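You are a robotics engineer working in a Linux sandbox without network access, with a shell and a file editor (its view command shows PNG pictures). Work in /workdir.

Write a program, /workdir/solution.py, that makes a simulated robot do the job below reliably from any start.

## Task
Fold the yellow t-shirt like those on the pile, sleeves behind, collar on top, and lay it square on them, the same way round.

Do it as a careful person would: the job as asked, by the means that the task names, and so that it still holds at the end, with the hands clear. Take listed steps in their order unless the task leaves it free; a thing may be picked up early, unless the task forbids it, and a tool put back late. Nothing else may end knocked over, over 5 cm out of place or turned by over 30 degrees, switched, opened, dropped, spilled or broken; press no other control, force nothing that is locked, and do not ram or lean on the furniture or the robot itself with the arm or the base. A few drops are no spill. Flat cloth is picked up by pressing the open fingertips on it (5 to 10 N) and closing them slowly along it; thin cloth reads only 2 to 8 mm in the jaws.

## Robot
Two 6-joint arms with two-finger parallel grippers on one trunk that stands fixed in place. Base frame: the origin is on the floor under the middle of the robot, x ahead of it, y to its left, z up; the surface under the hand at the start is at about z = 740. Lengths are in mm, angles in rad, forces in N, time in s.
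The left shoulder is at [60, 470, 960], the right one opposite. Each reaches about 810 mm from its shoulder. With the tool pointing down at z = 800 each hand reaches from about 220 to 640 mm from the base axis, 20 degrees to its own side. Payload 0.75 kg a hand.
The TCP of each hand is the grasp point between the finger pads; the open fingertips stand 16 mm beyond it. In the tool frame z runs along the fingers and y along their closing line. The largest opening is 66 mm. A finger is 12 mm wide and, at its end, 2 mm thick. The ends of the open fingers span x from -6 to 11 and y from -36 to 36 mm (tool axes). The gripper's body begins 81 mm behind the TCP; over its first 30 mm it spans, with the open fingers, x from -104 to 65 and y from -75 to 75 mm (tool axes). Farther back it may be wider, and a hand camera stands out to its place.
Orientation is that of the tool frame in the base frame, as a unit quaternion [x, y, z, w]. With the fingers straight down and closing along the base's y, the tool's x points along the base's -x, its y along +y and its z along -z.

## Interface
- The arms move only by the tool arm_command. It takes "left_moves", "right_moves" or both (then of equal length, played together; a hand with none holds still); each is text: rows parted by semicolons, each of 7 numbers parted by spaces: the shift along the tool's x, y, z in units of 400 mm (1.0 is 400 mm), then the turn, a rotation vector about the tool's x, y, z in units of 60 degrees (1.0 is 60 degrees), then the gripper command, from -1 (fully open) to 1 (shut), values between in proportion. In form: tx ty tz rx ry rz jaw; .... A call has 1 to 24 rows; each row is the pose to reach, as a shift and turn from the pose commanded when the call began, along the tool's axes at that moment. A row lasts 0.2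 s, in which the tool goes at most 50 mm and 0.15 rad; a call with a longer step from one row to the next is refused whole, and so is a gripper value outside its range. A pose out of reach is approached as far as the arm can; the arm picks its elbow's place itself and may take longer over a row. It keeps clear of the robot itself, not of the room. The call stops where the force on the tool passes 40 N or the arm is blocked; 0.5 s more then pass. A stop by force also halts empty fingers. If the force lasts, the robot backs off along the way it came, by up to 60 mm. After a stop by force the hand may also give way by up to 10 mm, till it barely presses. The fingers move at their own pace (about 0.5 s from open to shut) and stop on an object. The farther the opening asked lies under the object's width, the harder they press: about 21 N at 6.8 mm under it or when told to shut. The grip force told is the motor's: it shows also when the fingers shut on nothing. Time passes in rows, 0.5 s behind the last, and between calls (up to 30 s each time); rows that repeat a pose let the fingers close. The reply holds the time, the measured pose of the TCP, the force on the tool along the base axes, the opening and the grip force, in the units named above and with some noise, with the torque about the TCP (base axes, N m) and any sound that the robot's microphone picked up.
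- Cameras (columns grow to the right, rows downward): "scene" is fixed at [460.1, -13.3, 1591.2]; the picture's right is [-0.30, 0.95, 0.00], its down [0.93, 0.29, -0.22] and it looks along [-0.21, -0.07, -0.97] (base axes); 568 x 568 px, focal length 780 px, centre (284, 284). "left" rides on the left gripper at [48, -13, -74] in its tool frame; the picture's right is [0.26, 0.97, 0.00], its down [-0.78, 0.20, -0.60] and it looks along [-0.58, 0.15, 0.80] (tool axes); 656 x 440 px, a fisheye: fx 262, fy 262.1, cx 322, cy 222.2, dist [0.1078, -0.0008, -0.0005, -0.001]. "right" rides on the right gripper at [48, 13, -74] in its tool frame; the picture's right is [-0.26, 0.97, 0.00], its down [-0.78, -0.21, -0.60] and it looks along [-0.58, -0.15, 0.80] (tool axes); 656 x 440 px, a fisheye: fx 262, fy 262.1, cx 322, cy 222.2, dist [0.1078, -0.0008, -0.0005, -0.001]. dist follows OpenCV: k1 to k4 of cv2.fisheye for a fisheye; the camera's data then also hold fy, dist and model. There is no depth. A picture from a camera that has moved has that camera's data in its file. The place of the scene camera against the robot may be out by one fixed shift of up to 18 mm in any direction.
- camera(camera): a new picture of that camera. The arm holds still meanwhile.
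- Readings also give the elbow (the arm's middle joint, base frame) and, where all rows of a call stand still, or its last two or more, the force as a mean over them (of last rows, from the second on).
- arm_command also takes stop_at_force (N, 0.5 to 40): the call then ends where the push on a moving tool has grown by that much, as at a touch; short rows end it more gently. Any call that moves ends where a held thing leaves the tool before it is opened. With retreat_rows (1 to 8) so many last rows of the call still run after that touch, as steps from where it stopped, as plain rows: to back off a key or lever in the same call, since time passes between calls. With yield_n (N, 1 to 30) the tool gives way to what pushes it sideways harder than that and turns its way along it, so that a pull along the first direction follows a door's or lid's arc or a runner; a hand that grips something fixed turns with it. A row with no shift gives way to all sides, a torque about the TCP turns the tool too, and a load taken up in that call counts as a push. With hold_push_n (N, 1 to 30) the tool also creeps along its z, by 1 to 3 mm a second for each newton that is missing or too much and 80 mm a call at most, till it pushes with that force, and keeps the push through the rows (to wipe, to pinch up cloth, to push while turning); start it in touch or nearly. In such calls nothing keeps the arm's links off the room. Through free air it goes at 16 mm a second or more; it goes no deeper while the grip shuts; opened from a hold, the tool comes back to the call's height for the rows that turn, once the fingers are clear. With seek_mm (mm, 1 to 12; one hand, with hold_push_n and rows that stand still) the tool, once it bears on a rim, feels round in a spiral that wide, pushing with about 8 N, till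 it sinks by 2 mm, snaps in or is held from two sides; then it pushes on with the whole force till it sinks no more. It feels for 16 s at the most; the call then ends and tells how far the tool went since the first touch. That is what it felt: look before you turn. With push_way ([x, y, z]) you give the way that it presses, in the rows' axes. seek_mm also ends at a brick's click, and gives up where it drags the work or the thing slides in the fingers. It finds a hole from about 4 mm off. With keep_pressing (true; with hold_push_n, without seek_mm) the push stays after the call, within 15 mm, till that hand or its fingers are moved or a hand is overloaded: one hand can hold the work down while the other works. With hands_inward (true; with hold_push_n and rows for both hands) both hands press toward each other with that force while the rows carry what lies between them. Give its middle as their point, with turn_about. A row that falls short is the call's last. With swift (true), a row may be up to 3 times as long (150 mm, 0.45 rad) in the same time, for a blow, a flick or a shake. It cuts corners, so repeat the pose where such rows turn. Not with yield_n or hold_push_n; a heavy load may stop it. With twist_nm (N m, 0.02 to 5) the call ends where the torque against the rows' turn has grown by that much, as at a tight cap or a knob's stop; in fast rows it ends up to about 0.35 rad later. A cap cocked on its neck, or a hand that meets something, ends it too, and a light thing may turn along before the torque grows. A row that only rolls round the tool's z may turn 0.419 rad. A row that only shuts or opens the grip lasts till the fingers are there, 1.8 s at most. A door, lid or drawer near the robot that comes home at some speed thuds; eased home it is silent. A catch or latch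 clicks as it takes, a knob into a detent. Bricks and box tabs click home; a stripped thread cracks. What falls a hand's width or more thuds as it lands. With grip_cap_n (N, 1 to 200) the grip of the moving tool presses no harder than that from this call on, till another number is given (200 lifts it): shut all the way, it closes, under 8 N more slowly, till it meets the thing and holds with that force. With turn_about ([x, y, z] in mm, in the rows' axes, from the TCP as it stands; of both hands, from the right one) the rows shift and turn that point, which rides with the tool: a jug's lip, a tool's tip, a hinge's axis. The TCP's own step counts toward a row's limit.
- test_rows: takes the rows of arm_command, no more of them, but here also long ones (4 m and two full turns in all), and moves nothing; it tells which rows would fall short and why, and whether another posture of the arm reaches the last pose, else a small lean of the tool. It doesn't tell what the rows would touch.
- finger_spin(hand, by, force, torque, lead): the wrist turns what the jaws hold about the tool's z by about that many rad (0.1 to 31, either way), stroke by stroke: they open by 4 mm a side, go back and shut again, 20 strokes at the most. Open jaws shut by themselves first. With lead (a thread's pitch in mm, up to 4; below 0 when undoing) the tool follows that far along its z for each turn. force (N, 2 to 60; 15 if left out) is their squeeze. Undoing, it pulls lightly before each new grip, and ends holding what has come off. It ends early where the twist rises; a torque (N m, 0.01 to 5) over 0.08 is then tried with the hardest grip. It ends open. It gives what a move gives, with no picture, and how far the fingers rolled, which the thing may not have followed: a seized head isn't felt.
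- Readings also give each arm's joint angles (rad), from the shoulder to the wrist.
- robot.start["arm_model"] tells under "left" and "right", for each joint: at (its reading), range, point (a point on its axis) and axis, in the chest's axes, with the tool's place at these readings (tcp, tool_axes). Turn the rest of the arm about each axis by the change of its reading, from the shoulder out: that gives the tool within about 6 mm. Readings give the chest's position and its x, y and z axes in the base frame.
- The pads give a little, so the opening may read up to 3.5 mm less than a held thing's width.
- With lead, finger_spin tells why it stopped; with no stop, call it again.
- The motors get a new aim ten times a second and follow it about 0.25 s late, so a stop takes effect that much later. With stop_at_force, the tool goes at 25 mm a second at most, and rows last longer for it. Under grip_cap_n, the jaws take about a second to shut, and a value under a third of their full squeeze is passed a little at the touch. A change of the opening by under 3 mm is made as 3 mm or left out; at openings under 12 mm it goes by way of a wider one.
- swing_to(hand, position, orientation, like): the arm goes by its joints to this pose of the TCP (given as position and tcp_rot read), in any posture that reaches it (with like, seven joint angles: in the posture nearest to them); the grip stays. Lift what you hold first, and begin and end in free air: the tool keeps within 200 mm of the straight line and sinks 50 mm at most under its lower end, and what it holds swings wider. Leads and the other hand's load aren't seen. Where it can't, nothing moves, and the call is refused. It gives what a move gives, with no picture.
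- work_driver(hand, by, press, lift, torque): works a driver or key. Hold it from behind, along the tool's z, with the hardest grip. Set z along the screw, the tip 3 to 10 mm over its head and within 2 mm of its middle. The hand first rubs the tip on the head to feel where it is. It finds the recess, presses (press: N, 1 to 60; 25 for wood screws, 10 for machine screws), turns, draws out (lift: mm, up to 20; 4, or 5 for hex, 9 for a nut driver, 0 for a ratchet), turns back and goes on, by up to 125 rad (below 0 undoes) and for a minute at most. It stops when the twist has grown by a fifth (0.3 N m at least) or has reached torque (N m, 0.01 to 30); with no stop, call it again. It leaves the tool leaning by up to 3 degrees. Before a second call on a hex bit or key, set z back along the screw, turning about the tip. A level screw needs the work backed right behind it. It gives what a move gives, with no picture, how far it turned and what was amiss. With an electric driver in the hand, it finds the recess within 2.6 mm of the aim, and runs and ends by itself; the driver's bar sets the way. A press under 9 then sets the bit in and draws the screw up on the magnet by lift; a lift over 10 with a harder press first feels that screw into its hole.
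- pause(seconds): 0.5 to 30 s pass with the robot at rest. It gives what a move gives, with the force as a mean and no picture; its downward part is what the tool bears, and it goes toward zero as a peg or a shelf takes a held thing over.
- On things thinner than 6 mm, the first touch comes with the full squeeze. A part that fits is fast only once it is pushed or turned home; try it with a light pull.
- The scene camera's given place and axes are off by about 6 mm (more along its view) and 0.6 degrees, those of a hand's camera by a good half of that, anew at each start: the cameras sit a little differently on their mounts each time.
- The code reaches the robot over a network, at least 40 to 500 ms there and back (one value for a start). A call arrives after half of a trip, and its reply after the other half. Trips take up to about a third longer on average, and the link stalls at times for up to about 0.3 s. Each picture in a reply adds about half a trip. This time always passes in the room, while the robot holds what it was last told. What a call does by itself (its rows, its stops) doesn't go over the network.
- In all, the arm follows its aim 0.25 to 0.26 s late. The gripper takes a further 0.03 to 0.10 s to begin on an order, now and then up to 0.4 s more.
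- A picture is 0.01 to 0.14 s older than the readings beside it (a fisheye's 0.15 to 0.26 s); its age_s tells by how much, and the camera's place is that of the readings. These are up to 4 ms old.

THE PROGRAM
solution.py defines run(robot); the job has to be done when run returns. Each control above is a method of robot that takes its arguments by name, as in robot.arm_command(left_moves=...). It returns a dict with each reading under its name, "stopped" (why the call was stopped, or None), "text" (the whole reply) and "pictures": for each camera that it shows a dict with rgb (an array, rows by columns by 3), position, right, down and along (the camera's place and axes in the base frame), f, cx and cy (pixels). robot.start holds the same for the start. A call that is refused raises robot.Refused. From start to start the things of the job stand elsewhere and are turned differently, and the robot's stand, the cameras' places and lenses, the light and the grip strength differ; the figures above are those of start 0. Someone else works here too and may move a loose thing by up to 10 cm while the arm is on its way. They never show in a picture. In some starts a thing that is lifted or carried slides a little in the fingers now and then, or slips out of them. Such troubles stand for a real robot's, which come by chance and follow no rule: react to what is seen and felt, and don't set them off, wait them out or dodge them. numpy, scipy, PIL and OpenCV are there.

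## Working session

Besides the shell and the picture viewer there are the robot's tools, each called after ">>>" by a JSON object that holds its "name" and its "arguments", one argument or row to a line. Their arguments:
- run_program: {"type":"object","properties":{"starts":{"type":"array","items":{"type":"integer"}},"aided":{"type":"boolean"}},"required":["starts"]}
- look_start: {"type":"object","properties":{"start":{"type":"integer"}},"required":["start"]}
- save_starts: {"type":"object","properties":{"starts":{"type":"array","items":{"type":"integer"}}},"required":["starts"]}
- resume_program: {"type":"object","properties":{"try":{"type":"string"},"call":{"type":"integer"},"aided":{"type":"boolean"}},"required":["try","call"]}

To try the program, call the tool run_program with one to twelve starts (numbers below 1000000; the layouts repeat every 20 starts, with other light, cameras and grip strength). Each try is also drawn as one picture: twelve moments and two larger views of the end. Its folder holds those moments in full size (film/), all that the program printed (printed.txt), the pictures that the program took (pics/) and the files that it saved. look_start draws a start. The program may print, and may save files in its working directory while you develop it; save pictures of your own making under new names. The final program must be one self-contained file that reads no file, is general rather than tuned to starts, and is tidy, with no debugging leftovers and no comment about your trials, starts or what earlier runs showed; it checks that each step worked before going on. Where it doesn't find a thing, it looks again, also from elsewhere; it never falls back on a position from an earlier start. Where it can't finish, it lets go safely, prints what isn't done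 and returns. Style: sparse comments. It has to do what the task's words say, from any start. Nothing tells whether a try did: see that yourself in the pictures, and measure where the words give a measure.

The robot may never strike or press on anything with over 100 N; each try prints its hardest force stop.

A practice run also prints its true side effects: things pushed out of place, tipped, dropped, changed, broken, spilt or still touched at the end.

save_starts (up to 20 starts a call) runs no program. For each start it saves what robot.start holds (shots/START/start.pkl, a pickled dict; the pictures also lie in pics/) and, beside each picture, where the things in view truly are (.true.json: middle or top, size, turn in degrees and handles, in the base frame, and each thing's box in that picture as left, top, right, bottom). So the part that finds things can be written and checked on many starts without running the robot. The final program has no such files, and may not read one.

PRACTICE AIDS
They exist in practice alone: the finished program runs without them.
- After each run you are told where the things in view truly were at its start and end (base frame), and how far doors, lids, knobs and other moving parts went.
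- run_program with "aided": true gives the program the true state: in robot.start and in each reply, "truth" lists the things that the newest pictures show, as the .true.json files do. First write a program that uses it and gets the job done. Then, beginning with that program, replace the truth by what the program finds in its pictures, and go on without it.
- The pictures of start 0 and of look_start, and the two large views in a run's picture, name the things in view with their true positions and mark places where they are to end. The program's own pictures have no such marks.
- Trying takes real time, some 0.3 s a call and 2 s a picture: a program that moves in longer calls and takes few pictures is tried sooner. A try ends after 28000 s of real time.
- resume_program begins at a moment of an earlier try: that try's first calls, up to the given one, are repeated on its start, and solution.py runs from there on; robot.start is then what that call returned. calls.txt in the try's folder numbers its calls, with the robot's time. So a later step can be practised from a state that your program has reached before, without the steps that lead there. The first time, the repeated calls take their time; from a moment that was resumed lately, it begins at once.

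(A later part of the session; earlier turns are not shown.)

View /workdir/v/m.png

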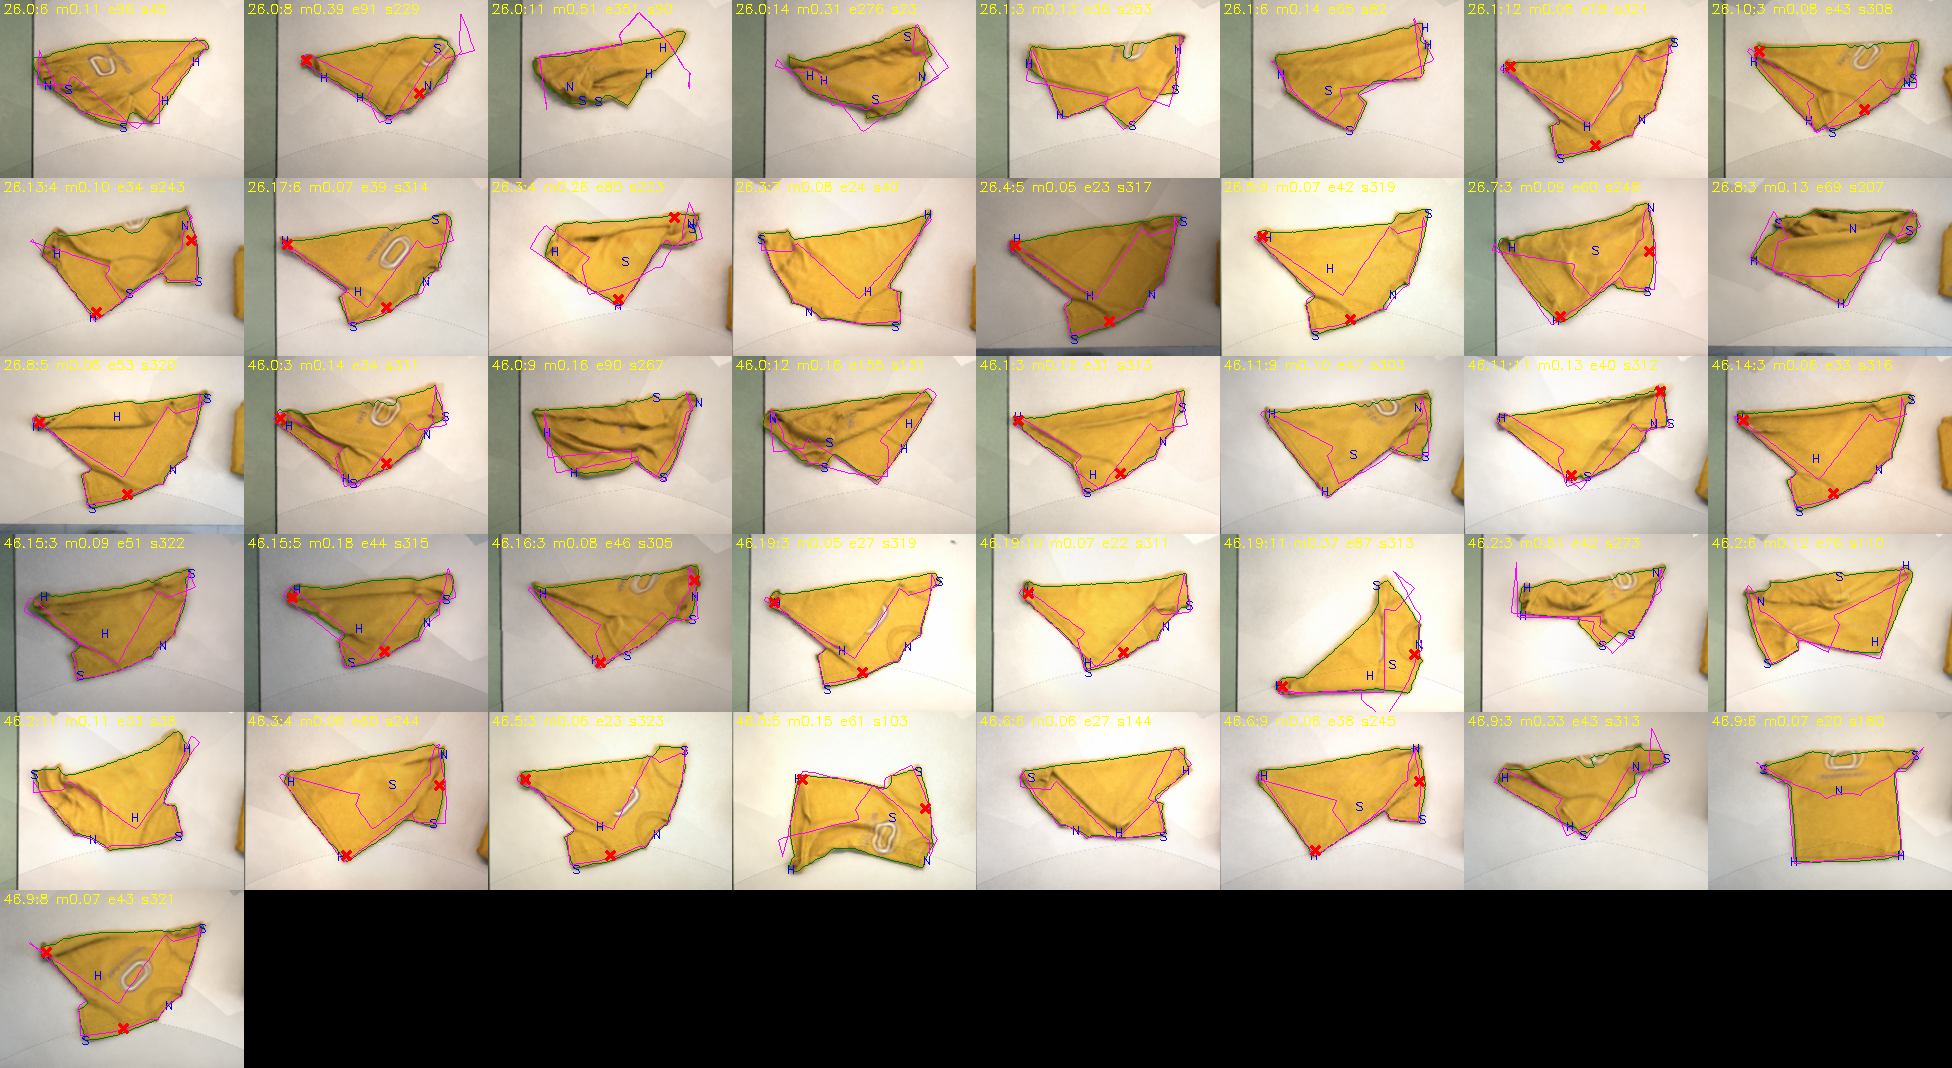

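```bash
cd /workdir && ls && wc -l src/*.py && cat src/a_base.py src/b_cam.py src/c_arms.py
```

```text
build.py
cal2.py
cmp.py
dev.py
dry.py
dry2.py
dry3.py
dry4.py
ends.py
err.py
exp
fin.py
mock.py
mock6.py
mockr.py
mont.py
old
pics
prep.py
recs.py
runs
shots
show.py
solution.py
src
stages.py
start0
t1.py
t10.py
t11.py
t2.py
t3.py
t4.py
t5.py
t6.py
t7.py
t8.py
t9.py
tools.py
v
  117 src/a_base.py
  144 src/b_cam.py
  128 src/c_arms.py
  112 src/d_map.py
  122 src/e_shape.py
  154 src/f_hands.py
  164 src/g_pile.py
  244 src/h_job.py
 1185 total
"""Open a crumpled t-shirt, fold it and lay it on the pile."""
import cv2
import numpy as np
from scipy import ndimage, optimize
from scipy.spatial.transform import Rotation as Rot

HANDS = ('left', 'right')
SIDE = {'left': 1.0, 'right': -1.0}
OTHER = {'left': 'right', 'right': 'left'}
OPEN, SHUT = -1.0, 1.0
TABLE = 740.0
TIP = 16.0
UP = np.array([0.0, 0.0, 1.0])


def vec(*a):
    return np.array(a, float)


def norm(v):
    return np.linalg.norm(v, axis=-1)


def unit(v):
    return np.asarray(v, float) / (norm(v) + 1e-12)


def polar(degrees):
    return np.stack([np.cos(np.radians(degrees)), np.sin(np.radians(degrees))], -1)


def frame(degrees):
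    return np.array([polar(degrees), polar(degrees + 90)])


def bearing(v):
    return np.degrees(np.arctan2(v[1], v[0]))


def wrap(degrees, period=360.0):
    return (degrees + period / 2) % period - period / 2


def at(xy, z):
    return vec(xy[0], xy[1], z)


def over(value, limit):
    return np.maximum(value - limit, 0.0)


class Pose:
    """A place on the table and a bearing, or an array of them."""

    def __init__(self, middle, angle):
        self.middle, self.angle = middle, angle

    def place(self, ahead, aside):
        return self.middle + np.asarray(ahead)[..., None] * polar(self.angle) + np.asarray(aside)[..., None] * polar(self.angle + 90)

    def own(self, pts):
        return (pts - self.middle) @ frame(self.angle).T


# ---------------------------------------------------------------- the arms' geometry

def aim(yaw=0.0, tilt=0.0, spin=0.0):
    """Fingers down, leaned by tilt toward the bearing yaw, then spun about themselves (degrees)."""
    return Rot.from_euler('ZYZ', [yaw, 180.0 - tilt, -spin], degrees=True)


def shoulder(h):
    return vec(60.0, 470.0 * SIDE[h], 960.0)


def heading(h, p):
    return bearing(np.asarray(p)[:2] - shoulder(h)[:2])


def arm_angles(w):
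    """Angles of upper arm and forearm from the vertical, for a wrist at w from the shoulder."""
    d = norm(w)
    upper = np.arctan2(norm(w[..., :2]), w[..., 2]) - np.arccos(np.clip((d * d + 3575.0) / (611.8 * d), -1, 1))
    return upper, upper + np.arccos(np.clip((d * d - 183575.0) / 183540.0, -1, 1))


def reaches(h, p, z, dare=0.0):
    """Whether the arm gets its TCP to p with the fingers along z (one direction or many), its wrist bent down."""
    w = p - 200.0 * z - shoulder(h)
    upper, fore = arm_angles(w)
    out = (w[..., :2] * z[..., :2]).sum(-1) / norm(w[..., :2])
    along, below = out * np.sin(fore) + z[..., 2] * np.cos(fore), out * np.cos(fore) - z[..., 2] * np.sin(fore)
    return (norm(w) > 130.0) & (norm(w) < 590.0 + 5 * dare) & (upper < 1.38 + 0.03 * dare) & (along > -0.5) & (below > 0.24 - 0.06 * dare)


def leaned(h, p, r, dare=0.0):
    """The reachable pose nearest (p, r): the fingers lean as little as will do, then the hand draws in."""
    out = at(polar(heading(h, p)), 0.0)
    turns = Rot.from_rotvec(np.radians(sorted(np.arange(-50.0, 130.0, 0.5), key=abs))[:, None] * np.cross(out, UP))
    fingers = turns.apply(r.as_matrix()[:, 2])
    for back in np.arange(0.0, 400.0, 2.0):
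        ok = reaches(h, p - back * out, fingers, dare)
        if ok.any():
            return p - back * out, turns[int(np.argmax(ok))] * r
    return p, r


def jacobian(h, p, r):
    """Shift of the TCP and turn of the tool (6 x 6) for a radian of each joint."""
    z, s = r.as_matrix()[:, 2], shoulder(h)
    wrist = p - 200.0 * z
    upper, fore = arm_angles(wrist - s)
    out = at(polar(heading(h, wrist)), 0.0)
    elbow = s + 305.9 * (np.sin(upper) * out + np.cos(upper) * UP)
    side, forearm = np.cross(UP, out), np.sin(fore) * out + np.cos(fore) * UP
    axes = np.array([UP, side, side, forearm, unit(np.cross(forearm, z)), z])
    return np.hstack([np.cross(axes, p - np.array([s, s, elbow, wrist, wrist, wrist])), axes]).T


# ---------------------------------------------------------------- cameras

class View:
    """A hand camera's picture with its pose; pixels to rays and back."""

    def __init__(self, pic, hand, tool):
        self.rgb, self.hand = np.ascontiguousarray(pic['rgb']), hand
        self.read_at = np.array(pic['position'], float)
        self.read_axes = Rot.from_matrix(np.array([pic['right'], pic['down'], pic['along']], float).T).as_matrix()
        self.at, self.axes = self.read_at, self.read_axes
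        self.f, self.c, self.dist = vec(pic['f'], pic['fy']), vec(pic['cx'], pic['cy']), pic['dist']
        self.tcp, self.jacobian = tool[0], jacobian(hand, *tool)
        self.cloth = yellow(self.rgb)
        self.clear = clear_of_fingers(self)
        red = cv2.GaussianBlur(self.rgb[..., 0], (0, 0), 1.0)
        dark = ndimage.binary_opening((red < 0.3 * np.percentile(red[self.clear], 85)) & ~self.cloth, iterations=2)
        self.shown = np.uint8(self.clear & ~ndimage.binary_dilation(dark, iterations=3))

    def correct(self, error):
        """error: six joint offsets, then the camera's turn and shift on its mount."""
        shift, turn = np.split(self.jacobian @ error[:6], 2)
        self.at = self.read_at + shift + np.cross(turn, self.read_at - self.tcp) + self.read_axes @ error[9:]
        self.axes = cv2.Rodrigues(turn + self.read_axes @ error[6:9])[0] @ self.read_axes
        return self

    def _bend(self, t):
        return t * np.polyval([*self.dist[::-1], 1.0], t * t)

    def pixel(self, pts):
        v = (np.asarray(pts, float) - self.at) @ self.axes
        r = norm(v[..., :2])[..., None] + 1e-9
        return v[..., :2] / r * self._bend(np.minimum(np.arctan2(r, v[..., 2:]), 1.6)) * self.f + self.c

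    def own_ray(self, px):
        u = (np.asarray(px, float) - self.c) / self.f
        r, grid = norm(u)[..., None] + 1e-9, np.linspace(0, 1.6, 400)
        t = np.interp(r, self._bend(grid), grid)
        return np.concatenate([u / r * np.sin(t), np.cos(t)], -1)

    def on_level(self, px, z):
        d = self.own_ray(px) @ self.axes.T
        return (self.at + d * (z - self.at[2]) / np.minimum(d[..., 2:], -1e-3))[..., :2]


def yellow(rgb):
    """Cloth pixels: far less blue than red and green."""
    c = cv2.GaussianBlur(rgb, (0, 0), 0.7).astype(np.float32)
    return (c[..., 2] < 0.62 * c[..., 1] - 3) & (c[..., 0] > 0.97 * c[..., 1]) & (c[..., 0] > 30)


def clear_of_fingers(view):
    """The part of the picture that the shut fingers and the lens's rim leave free."""
    rows, cols = np.indices(view.rgb.shape[:2])
    across = (cols - view.c[0]) * SIDE[view.hand]
    highest = np.where(across < 0, 150 - 0.2 * across, 150 + 0.5 * across)
    lowest = np.where(across < 0, 185 - 0.4 * across, 175 + 0.75 * across)
    red = cv2.GaussianBlur(view.rgb[..., 0], (0, 0), 1.0)
    dark = (red < 0.33 * np.percentile(red[:150, 150:-150], 85)) & (rows > highest) & ~view.cloth
    hidden = np.maximum.accumulate(ndimage.binary_opening(dark, iterations=2) | (rows > lowest), 0)
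    return ~ndimage.binary_dilation(hidden, iterations=5) & (np.hypot(cols - view.c[0], rows - view.c[1]) < 312)


def sample(img, px):
    return ndimage.map_coordinates(img, np.moveaxis(px[..., ::-1], -1, 0), order=1, mode='nearest')


def table_edges(view):
    """Pixels on the near, far, left and right edge of the table top, by side (0 to 3)."""
    free = view.clear & ~ndimage.binary_dilation(view.cloth, iterations=6)
    lg = np.log(cv2.GaussianBlur(view.rgb.astype(np.float32), (0, 0), 1.1) + 10.0)
    spot = view.on_level(np.dstack(np.indices(free.shape)[::-1])[::4, ::4], TABLE)
    middle = free[::4, ::4] & (np.abs(spot[..., 0] - 500) < 250) & (np.abs(spot[..., 1]) < 400)
    if middle.sum() < 30:
        return {}
    grey = lg @ np.float32([0.75, 0.25, 0.0])
    gx, gy = cv2.Sobel(grey, -1, 1, 0) / 8, cv2.Sobel(grey, -1, 0, 1) / 8
    r, c = np.nonzero((cv2.Canny(np.int16(gx * 4000), np.int16(gy * 4000), 60, 100, L2gradient=True) > 0) & free)
    px, d = np.stack([c, r], 1).astype(float), np.stack([gx[r, c], gy[r, c]], 1)
    d /= norm(d)[:, None]
    a, b, e = (sample(np.exp(grey), px + (k + 0.7) * d) - sample(np.exp(grey), px + (k - 0.7) * d) for k in (-1, 0, 1))
    px += d * np.clip((a - e) / np.minimum(2 * (a - 2 * b + e), -1e-6), -1.5, 1.5)[:, None]
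    tone = np.stack([sample(lg[..., k], px + 4 * d) for k in range(3)], 1) - np.median(lg[::4, ::4][middle], 0)
    keep = (tone.mean(1) > -0.7) & (np.abs(tone[:, 0] - tone[:, 1]) < 0.06) & (np.abs(tone[:, 0] - tone[:, 2]) < 0.13)
    px, d = px[keep], d[keep]
    p = view.on_level(px, TABLE)
    run = view.on_level(px + d[:, ::-1] * (1, -1), TABLE) - p
    run /= norm(run)[:, None] + 1e-9
    inward = view.on_level(px + d, TABLE) - p
    inward -= run * (inward * run).sum(1, keepdims=True)
    found = {}
    for side, (lo, hi) in enumerate([(110, 330), (700, 1100), (280, 850), (-950, -400)]):
        axis, sign = side // 2, (1, -1, -1, 1)[side]
        ok = ((inward[:, axis] * sign > 0) & (np.abs(run[:, axis]) < 0.35) & (p[:, axis] > lo) & (p[:, axis] < hi)
              & (np.abs(p[:, 1 - axis] - (520, 0)[1 - axis]) < (450, 900)[1 - axis]))
        if ok.sum() < 35:
            continue
        rays = view.own_ray(px[ok]) @ view.axes.T
        i, j = np.random.default_rng(0).integers(len(rays), size=(2, 300))
        n = np.cross(rays[i], rays[j])
        n /= norm(n)[:, None] + 1e-9
        hits = (np.abs(n @ rays.T) < 0.004) & ((np.abs(n[:, 1 - axis]) < 0.15) & (i != j))[:, None]
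        best = hits[np.argmax(hits.sum(1))]
        if best.sum() >= 35:
            found[side] = px[ok][best]
    return found


def calibrate(views):
    """Fit both arms' errors so that the table's edges are the same straight lines in all views.

    Returns the errors by hand and the places of the near, far, left and right edge.
    """
    lines = []
    for v in views:
        for side, px in table_edges(v).items():
            px = px[np.argsort(px[:, np.argmax(px.std(0))])]
            rays = v.own_ray(px)
            n = np.linalg.svd(rays, full_matrices=False)[2][2]
            rays = rays[[len(px) // 8, -len(px) // 8]]
            lines.append((v, side, rays - np.outer(rays @ n, n), np.median(v.on_level(px, TABLE)[:, side // 2]), px))
    edges = [np.median([l[3] for l in lines if l[1] == side] or [usual]) for side, usual in enumerate((250, 800, 400, -500))]
    spread = np.tile(np.r_[np.radians([0.7, 0.7, 0.7, 2.0, 2.0, 2.5]), np.full(3, np.radians(0.25)), np.full(3, 2.5)], 2)

    def misses(x):
        error = dict(zip(HANDS, np.split(x[4:] * spread, 2)))
        for v in views:
            v.correct(error[v.hand])
        axes = [at(polar(x[0]), 0.0), at(polar(x[0] + 90), 0.0)]
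        return np.array([rays @ v.axes.T @ unit(np.cross(axes[side // 2] * (edges[side] + 10 * x[side]) + TABLE * UP - v.at, axes[1 - side // 2]))
                         for v, side, rays, *_ in lines if side > 0]).ravel()

    def cost(x, scale):
        m = misses(x) / scale
        return np.r_[np.sign(m) * np.sqrt(np.log1p(m * m)) * 1.5, x[4:], x[0] / 3, x[1:4] / 20]

    x = np.zeros(28)
    for scale in (0.03, 0.008, 0.003, 0.0018):
        x = optimize.least_squares(cost, x, args=(scale,), max_nfev=15).x
    miss = np.abs(misses(x))
    near = [np.median(v.on_level(px, TABLE)[:, 0]) for v, side, _, _, px in lines if side == 0]
    edges = vec(np.median(near or [edges[0]]), *(edges[1:] + 10 * x[1:4]))
    return dict(zip(HANDS, np.split(x[4:] * spread, 2))), edges, miss


# ---------------------------------------------------------------- moving

class Trouble(Exception):
    """A step did not work out."""


class Arms:
    """Moves both hands along true poses, allowing for the calibrated joint offsets."""

    def __init__(self, robot):
        self.robot, self.now = robot, robot.start
        self.error = {h: np.zeros(12) for h in HANDS}
        self.sent = {h: self.read(h) for h in HANDS}
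        self.wish = dict(self.sent)
        self.jaw = {h: OPEN if self.width(h) > 30 else SHUT for h in HANDS}

    def read(self, h):
        return vec(*self.now[h + '_position']), Rot.from_quat(self.now[h + '_tcp_rot'])

    def true(self, h):
        p, r = self.read(h)
        shift, turn = np.split(jacobian(h, p, r) @ self.error[h][:6], 2)
        return p + shift, Rot.from_rotvec(turn) * r

    def tip(self, h):
        p, r = self.true(h)
        return p + r.apply(TIP * UP)

    def width(self, h):
        return self.now[h + '_grip_width']

    def holds(self, h):
        return self.jaw[h] == SHUT and self.width(h) > 0.7

    def lag(self, h):
        return self.sent[h][0] - self.read(h)[0]

    def order(self, h, tip, r):
        """The pose to command so that the fingertips come to tip, or as near as they can."""
        lean = r
        for _ in range(2):
            p, lean = leaned(h, tip - lean.apply(TIP * UP), r)
        shift, turn = np.split(jacobian(h, p, lean) @ self.error[h][:6], 2)
        return leaned(h, p - shift, Rot.from_rotvec(-turn) * lean, 1.0)

    def plan(self, ways, step):
        """Rows for ways of equal length; a way's points are (fingertips' place, orientation, jaw), None for unchanged."""
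        wish = {h: (self.wish[h][0], self.wish[h][1], self.jaw[h]) for h in ways}
        last = {h: (*self.sent[h], self.jaw[h]) for h in ways}
        rows = []
        for points in zip(*ways.values()):
            to = {h: tuple(old if new is None else new for new, old in zip((*point, None, None, None), wish[h]))
                  for h, point in zip(ways, points)}
            for mid in between(wish, to, step, 0.13):
                mid = {h: (*self.order(h, p, r), jaw) for h, (p, r, jaw) in mid.items()}
                rows += between(last, mid, 49.0, 0.148)
                last = mid
            wish = to
        return rows, wish

    def play(self, rows, **options):
        """Send rows; False if a call was stopped or fell short."""
        for first in range(0, len(rows), 24):
            part, moves = rows[first:first + 24], {}
            for h in part[0]:
                p0, r0 = self.sent[h]
                numbers = [(*r0.inv().apply(p - p0) / 400, *(r0.inv() * r).as_rotvec() * 3 / np.pi, jaw) for p, r, jaw in (row[h] for row in part)]
                moves[h + '_moves'] = ';'.join(' '.join(f'{n:.5f}' for n in row) for row in numbers)
            self.now = self.robot.arm_command(**moves, **options)
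            note_reply(self)  #dev
            if self.now['stopped'] or any('out of reach' in key and value for key, value in self.now.items()):
                for h in part[0]:
                    self.sent[h], self.wish[h] = self.read(h), (self.tip(h), self.true(h)[1])
                return False
            for h, (p, r, self.jaw[h]) in part[-1].items():
                self.sent[h] = (p, r)
            note_sent(self)  #dev
        return True

    def go(self, ways, step=45.0, rest=0, **options):
        ways = {h: way if isinstance(way, list) else [way] for h, way in ways.items()}
        rows, wish = self.plan(ways, step)
        if not self.play(rows + rows[-1:] * rest, **options):
            return False
        self.wish.update({h: wish[h][:2] for h in ways})
        return True

    def must(self, ways, step=45.0, rest=0):
        """Like go; where an arm fell short it heads for the way's end once more."""
        if self.go(ways, step, rest):
            return
        ends = {h: [None] * 3 for h in ways}
        for h, way in ways.items():
            for point in way if isinstance(way, list) else [way]:
                ends[h] = [old if new is None else new for new, old in zip((*point, None, None, None), ends[h])]
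        if self.now['stopped'] or not self.go({h: tuple(end) for h, end in ends.items()}, step, rest):
            raise Trouble(self.now['stopped'] or 'an arm did not get to its place')

    def view(self, h):
        pic = self.robot.camera(camera=h)['pictures'][h]
        return View(pic, h, self.read(h)).correct(self.error[h])


def between(a, b, step, turn):
    """Even steps from the hands' poses a to their poses b."""
    turns = {h: (a[h][1].inv() * b[h][1]).as_rotvec() for h in a}
    n = max(1, int(np.ceil(max(max(norm(b[h][0] - a[h][0]) / step, norm(turns[h]) / turn) for h in a))))
    return [{h: (a[h][0] + (b[h][0] - a[h][0]) * s, a[h][1] * Rot.from_rotvec(turns[h] * s), b[h][2]) for h in a}
            for s in np.arange(1, n + 1) / n]


def jaw_for(opening):
    return 1.0 - opening / 33.0


def grip_pose(h, tip, facing=None, most=42.0):
    """An orientation for pinching at tip with both fingertips level, facing (square to the closing line) as near as can be."""
    ahead = heading(h, tip)
    off = 0.0 if facing is None else wrap(facing - ahead, 180.0)
    for share in (1.0, 0.8, 0.6, 0.4, 0.2, 0.0):
        for tilt in np.arange(0.0, most + 1, 3.0):
            r = aim(ahead + off * share, tilt)
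            z = r.apply(UP)
            if all(reaches(h, tip - TIP * z + dz * UP, z) for dz in (-12.0, 40.0)):
                return r
    return None
```

```bash
cd /workdir && cat src/d_map.py src/e_shape.py
```

```text
# ---------------------------------------------------------------- the table from above

CELL = 3.0
CORNER = vec(120.0, -780.0)
GRID = CORNER + CELL * np.dstack(np.indices((285, 520)))
RING = 24.5


def disc(radius):
    n = int(radius / CELL)
    return (norm(np.dstack(np.indices((2 * n + 1,) * 2)) - n) <= n + 0.3).astype(np.uint8)


def morph(mask, operation, radius):
    return cv2.morphologyEx(mask.astype(np.uint8), operation, disc(radius)) > 0


def blobs(mask, least=2000.0):
    labels, _ = ndimage.label(mask, np.ones((3, 3)))
    areas = np.bincount(labels[mask], minlength=1) * CELL ** 2
    return [labels == k for k in np.argsort(-areas) if areas[k] > least]


def one_from_above(view, z, hidden=None):
    """What a view shows of the level z: the places that it covers, cloth, and the white stripe of the print's ring.

    hidden: the corners of a thing to leave out.
    """
    shown = view.shown.copy()
    if hidden is not None:
        cv2.fillConvexPoly(shown, cv2.convexHull(np.int32(view.pixel(hidden))), 0)
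    px = np.float32(view.pixel(np.dstack([GRID, np.full(GRID.shape[:2], z)])))
    plain, shown, blue = (cv2.remap(np.float32(m), px, None, cv2.INTER_LINEAR) for m in (view.cloth, shown, view.rgb[..., 2]))
    plain, shown = plain > 0.5, shown > 0.5
    blue = np.where(shown, blue, 255) + 10
    thin = (blue > 1.7 * cv2.morphologyEx(blue, cv2.MORPH_OPEN, disc(13.0))) & shown & ~plain & morph(plain, cv2.MORPH_DILATE, 18.0)
    stripe = np.any([plain & False] + blobs(thin, 350.0), 0)
    return shown, ndimage.binary_fill_holes(morph(plain | morph(stripe, cv2.MORPH_DILATE, 7.0), cv2.MORPH_CLOSE, 9.0)), stripe


def from_above(views, z, hidden=None):
    """Where on the level z there is cloth in every view that shows the place, and where it bears the stripe."""
    shown, cloth, stripe = np.moveaxis([one_from_above(v, z, hidden) for v in views], 1, 0)
    mask = morph(ndimage.binary_fill_holes((shown & cloth).any(0) & ~(shown & ~cloth).any(0)), cv2.MORPH_OPEN, 3.0)
    return mask, mask & (2 * stripe.sum(0) >= np.maximum(shown.sum(0), 1))


def off_ring(ahead, aside):
    return np.hypot(over(np.abs(aside), RING), ahead) - RING


def find_ring(printed, toward):
    """The pose of the print's ring, with the bearing nearest toward, and the share of the ring that shows in place."""
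    pts = GRID[printed]
    if len(pts) < 80:
        return None, 0.0

    def misses(x):
        return off_ring(*Pose(x[:2], x[2]).own(pts).T)

    fits = [optimize.least_squares(misses, vec(*pts.mean(0), toward + turn), loss='soft_l1', f_scale=3.0) for turn in (-60, 0, 60)]
    x = min(fits, key=lambda fit: fit.cost).x
    ring, out = Pose(x[:2], toward + wrap(x[2] - toward, 180.0)), polar(np.arange(5.0, 360.0, 10.0))
    line = RING * np.vstack([out + np.sign(out) * (0, 1), [(v, u) for v in (-1, 1) for u in np.linspace(-1, 1, 12)]])
    return ring, (norm(ring.own(pts)[:, None] - line).min(0) < 4.5).mean()


def rectangle(mask):
    """Middle, bearing of the long side, length and width of the least rectangle round a mask."""
    middle, (a, b), angle = cv2.minAreaRect(np.float32(GRID[mask]))
    return vec(*middle), angle + 90.0 * (a < b), max(a, b), min(a, b)


def extent(mask, p, angle, half=9.0):
    """How far a mask reaches back and forth from p along a bearing."""
    pts = (GRID[mask] - p) @ frame(angle).T
    run = pts[np.abs(pts[:, 1]) < half, 0]
    return (run.min() - CELL / 2, run.max() + CELL / 2) if len(run) else (0.0, 0.0)


def inside(mask, tip, by):
    """A point a little way into the cloth from a tip of it."""
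    pts = GRID[mask]
    return tip + by * unit(pts[norm(pts - tip) < 40].mean(0) - tip)


def find_collar(views, ring, z):
    """The middle of the collar's top, from the darker U of its ribbing beyond the print's ring."""
    corner = vec(40.0, -130.0)
    spots = ring.place(*np.moveaxis(corner + 2.0 * np.dstack(np.indices((80, 131))), -1, 0))
    total, weights = 0.0, 1e-9
    for v in views:
        px = np.float32(v.pixel(np.dstack([spots, np.full(spots.shape[:2], z)])))
        grey, cloth = (cv2.remap(np.float32(m), px, None, cv2.INTER_LINEAR) for m in (np.log(v.rgb[..., :2].mean(2) + 5), v.shown & v.cloth))
        cloth = cv2.erode(np.float32(cloth > 0.99), np.ones((3, 3)))
        weight = cloth * (500 / norm(v.at - at(spots[30, 65], z))) ** 6
        total += weight * (grey - cv2.GaussianBlur(grey * cloth, (0, 0), 9) / (cv2.GaussianBlur(cloth, (0, 0), 9) + 1e-6))
        weights += weight
    shade = ndimage.gaussian_filter(np.clip(total / weights, -0.05, 0.05), 1.0)
    ahead, aside, turn, width = (a.reshape(-1, 1) for a in np.meshgrid(np.arange(66.0, 100, 2), np.arange(-26.0, 27, 2), np.arange(-21.0, 22, 3), (0.85, 1.0)))
    apex, u = Pose(np.stack([ahead, aside], -1), turn), np.linspace(-52.0, 52.0, 21)

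    def along_band(out):
        slope = 0.032 * u
        cells = (apex.place(0.016 * u * u - out / np.hypot(1, slope), u * width + out * slope / np.hypot(1, slope)) - corner) / 2
        return sample(shade, cells[..., ::-1]).mean(1)

    contrast = 0.7 * along_band(12.0) + 0.3 * along_band(-13.0) - (along_band(3.0) + along_band(-3.0)) / 2 - 2e-5 * (turn[:, 0] - aside[:, 0] / 2) ** 2
    best = np.argmax(contrast)
    return ring.place(*apex.place(60.0, 0.0)[best, 0]), contrast[best]


# ---------------------------------------------------------------- the shirt's shape

# Half of the outline in the shirt's own axes: across from the middle, up from the hem.
HALF = np.array([(0, 0), (171, 0), (171, 265), (204, 259), (265, 331), (201, 381), (154, 412), (70, 448), (54, 464), (25, 456), (0, 454)], float)
MIDDLE, PRINT = vec(0.0, 230.0), vec(0.0, 318.0)


def along(polygon, step):
    """Evenly spaced points round a closed polygon."""
    ring = np.vstack([polygon, polygon[:1]])
    run = np.r_[0.0, np.cumsum(norm(np.diff(ring, axis=0)))]
    return np.stack([np.interp(np.arange(0.0, run[-1], step), run, ring[:, k]) for k in (0, 1)], 1)


class Field:
    """Signed distance from a mask's rim, negative inside."""

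    def __init__(self, mask, corner, cell):
        out, inside = ndimage.distance_transform_edt(~mask), ndimage.distance_transform_edt(mask)
        self.d = ndimage.gaussian_filter(np.where(mask, 0.5 - inside, out - 0.5) * cell, 0.7)
        self.corner, self.cell = corner, cell

    def __call__(self, pts):
        cells = (pts.reshape(-1, 2) - self.corner).T / self.cell
        return ndimage.map_coordinates(self.d, cells, order=1, mode='nearest').reshape(pts.shape[:-1])


POLYGON = np.vstack([HALF, HALF[-2:0:-1] * (-1, 1)])
OUTLINE = along(POLYGON, 12.0)
SHIRT = Field(cv2.fillPoly(np.zeros((700, 700), np.uint8), [np.int32((POLYGON[:, ::-1] + (470, 700)) * 4)], 1, shift=3) > 0, vec(-700, -470), 2.0)


def rim(mask, step=10.0):
    contour = max(cv2.findContours(mask.astype(np.uint8), cv2.RETR_EXTERNAL, cv2.CHAIN_APPROX_NONE)[0], key=len)
    return along(CORNER + CELL * contour[:, 0, ::-1], step)


class Lie:
    """The shirt lying flat but for one straight fold.

    The fold runs at the angle slant in the shirt's own axes, offset from its middle. On the table it runs
    through origin at the bearing angle, with all the cloth to its left.
    """

    def __init__(self, slant, offset, angle, *origin):
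        self.numbers = vec(slant, offset, angle, *origin)
        self.own, self.axes, self.offset, self.origin = frame(slant), frame(angle), offset, vec(*origin)

    def depth(self, own):
        """How far own points lie from the fold; negative on the flap."""
        return (own - MIDDLE) @ self.own[1] + self.offset

    def place(self, own):
        return self.origin + np.stack([(own - MIDDLE) @ self.own[0], np.abs(self.depth(own))], -1) @ self.axes

    def layers(self, pts):
        """The own points that lie at these table points: of the main part, and of the flap."""
        u, w = np.moveaxis((pts - self.origin) @ self.axes.T, -1, 0)
        return np.array([MIDDLE + np.stack([u, side * w - self.offset], -1) @ self.own for side in (1, -1)])

    def distance(self, pts):
        return np.maximum(SHIRT(self.layers(pts)).min(0), (self.origin - pts) @ self.axes[1])

    def off_print(self, pts):
        return np.abs(off_ring(*(self.layers(pts) - PRINT).T[::-1])).min(-1)


def fit_lie(mask, printed):
    """The lie that best explains a mask and the print on it, and the share of the area that it leaves unexplained."""
    field, edge, stripe = Field(mask, CORNER, CELL), rim(mask), GRID[printed][::8]
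    strip = np.dstack(np.meshgrid(np.arange(-340.0, 341, 12), np.arange(6.0, 580, 12))).reshape(-1, 2)
    if not LIES:
        for slant in np.arange(0.0, 360.0, 6.0):
            for offset in np.arange(0.0, 12 - ((POLYGON - MIDDLE) @ polar(slant + 90)).min(), 12.0):
                shift = strip[Lie(slant, offset, 0, 0, 0).distance(strip) < 0, 0].mean()
                lie = Lie(slant, offset, 0, -shift, 0)
                LIES.append((slant, offset, shift, lie.distance(strip) < 0, lie.place(PRINT)))
    shapes, prints = (np.float32([lie[k] for lie in LIES]) for k in (3, 4))
    hull = cv2.approxPolyDP(cv2.convexHull(np.float32(edge)), 12.0, True)[:, 0].astype(float)
    sides, centre, guesses = np.roll(hull, -1, 0) - hull, GRID[mask].mean(0), []
    for k in np.argsort(-norm(sides))[:3]:
        axes = frame(bearing(sides[k]))
        origin = centre + (np.percentile((edge - centre) @ axes[1], 4)) * axes[1]
        wrong = np.abs(shapes - np.float32(field(origin + strip @ axes) < 0)).sum(1)
        if len(stripe):
            wrong += over(norm(origin + prints @ axes - stripe.mean(0)), 35)
        guesses += [(wrong[i], vec(*LIES[i][:2], bearing(sides[k]), *(origin - LIES[i][2] * axes[0]))) for i in np.argsort(wrong)[:25]]
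    starts = []
    for _, x in sorted(guesses, key=lambda g: g[0]):
        if len(starts) < 8 and all(abs(wrap(x[0] - s[0])) > 13 or abs(wrap(x[2] - s[2])) > 13 or abs(x[1] - s[1]) > 40 for s in starts):
            starts.append(x)

    def misses(x):
        lie = Lie(*x)
        return np.r_[lie.distance(edge), np.maximum(field(lie.place(OUTLINE)), 0.0), lie.off_print(stripe)]

    fits = [Lie(*optimize.least_squares(misses, x, loss='soft_l1', f_scale=5.0, x_scale=(1, 4, 1, 4, 4), max_nfev=25).x) for x in starts]
    wrong = [((lie.distance(GRID[::2, ::2]) < 0) != mask[::2, ::2]).sum() / mask[::2, ::2].sum() for lie in fits]
    best = np.argmin([share + over(lie.off_print(stripe), 15).sum() / (500 * len(stripe) + 1) for share, lie in zip(wrong, fits)])
    return fits[best], wrong[best]


def locate(lie, field, own, radius=190.0):
    """A point of the shirt on the table, from the outline near it: its place, the shirt's axes there and the misfit."""
    side = 1.0 if lie.depth(own) >= 0 else -1.0
    spot, pts = lie.place(own), lie.place(OUTLINE)
    near = (norm(OUTLINE - own) < radius) & (lie.depth(OUTLINE) * side > 10) & (lie.distance(pts) > -4)
    axes = lie.own.T * (1.0, side) @ lie.axes
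    if near.sum() < 6:
        return spot, axes, 99.0
    arms, weight = pts[near] - spot, 1.2 - norm(OUTLINE[near] - own) / radius

    def misses(x):
        return np.r_[field(spot + x[:2] + arms @ frame(x[2])) * weight, x * (0.08, 0.08, 0.3)]

    x = optimize.least_squares(misses, np.zeros(3), loss='soft_l1', f_scale=3.0, max_nfev=25).x
    return spot + x[:2], axes @ frame(x[2]), np.sqrt((misses(x)[:-3] ** 2).sum() / (weight ** 2).sum())


LIES = []
```

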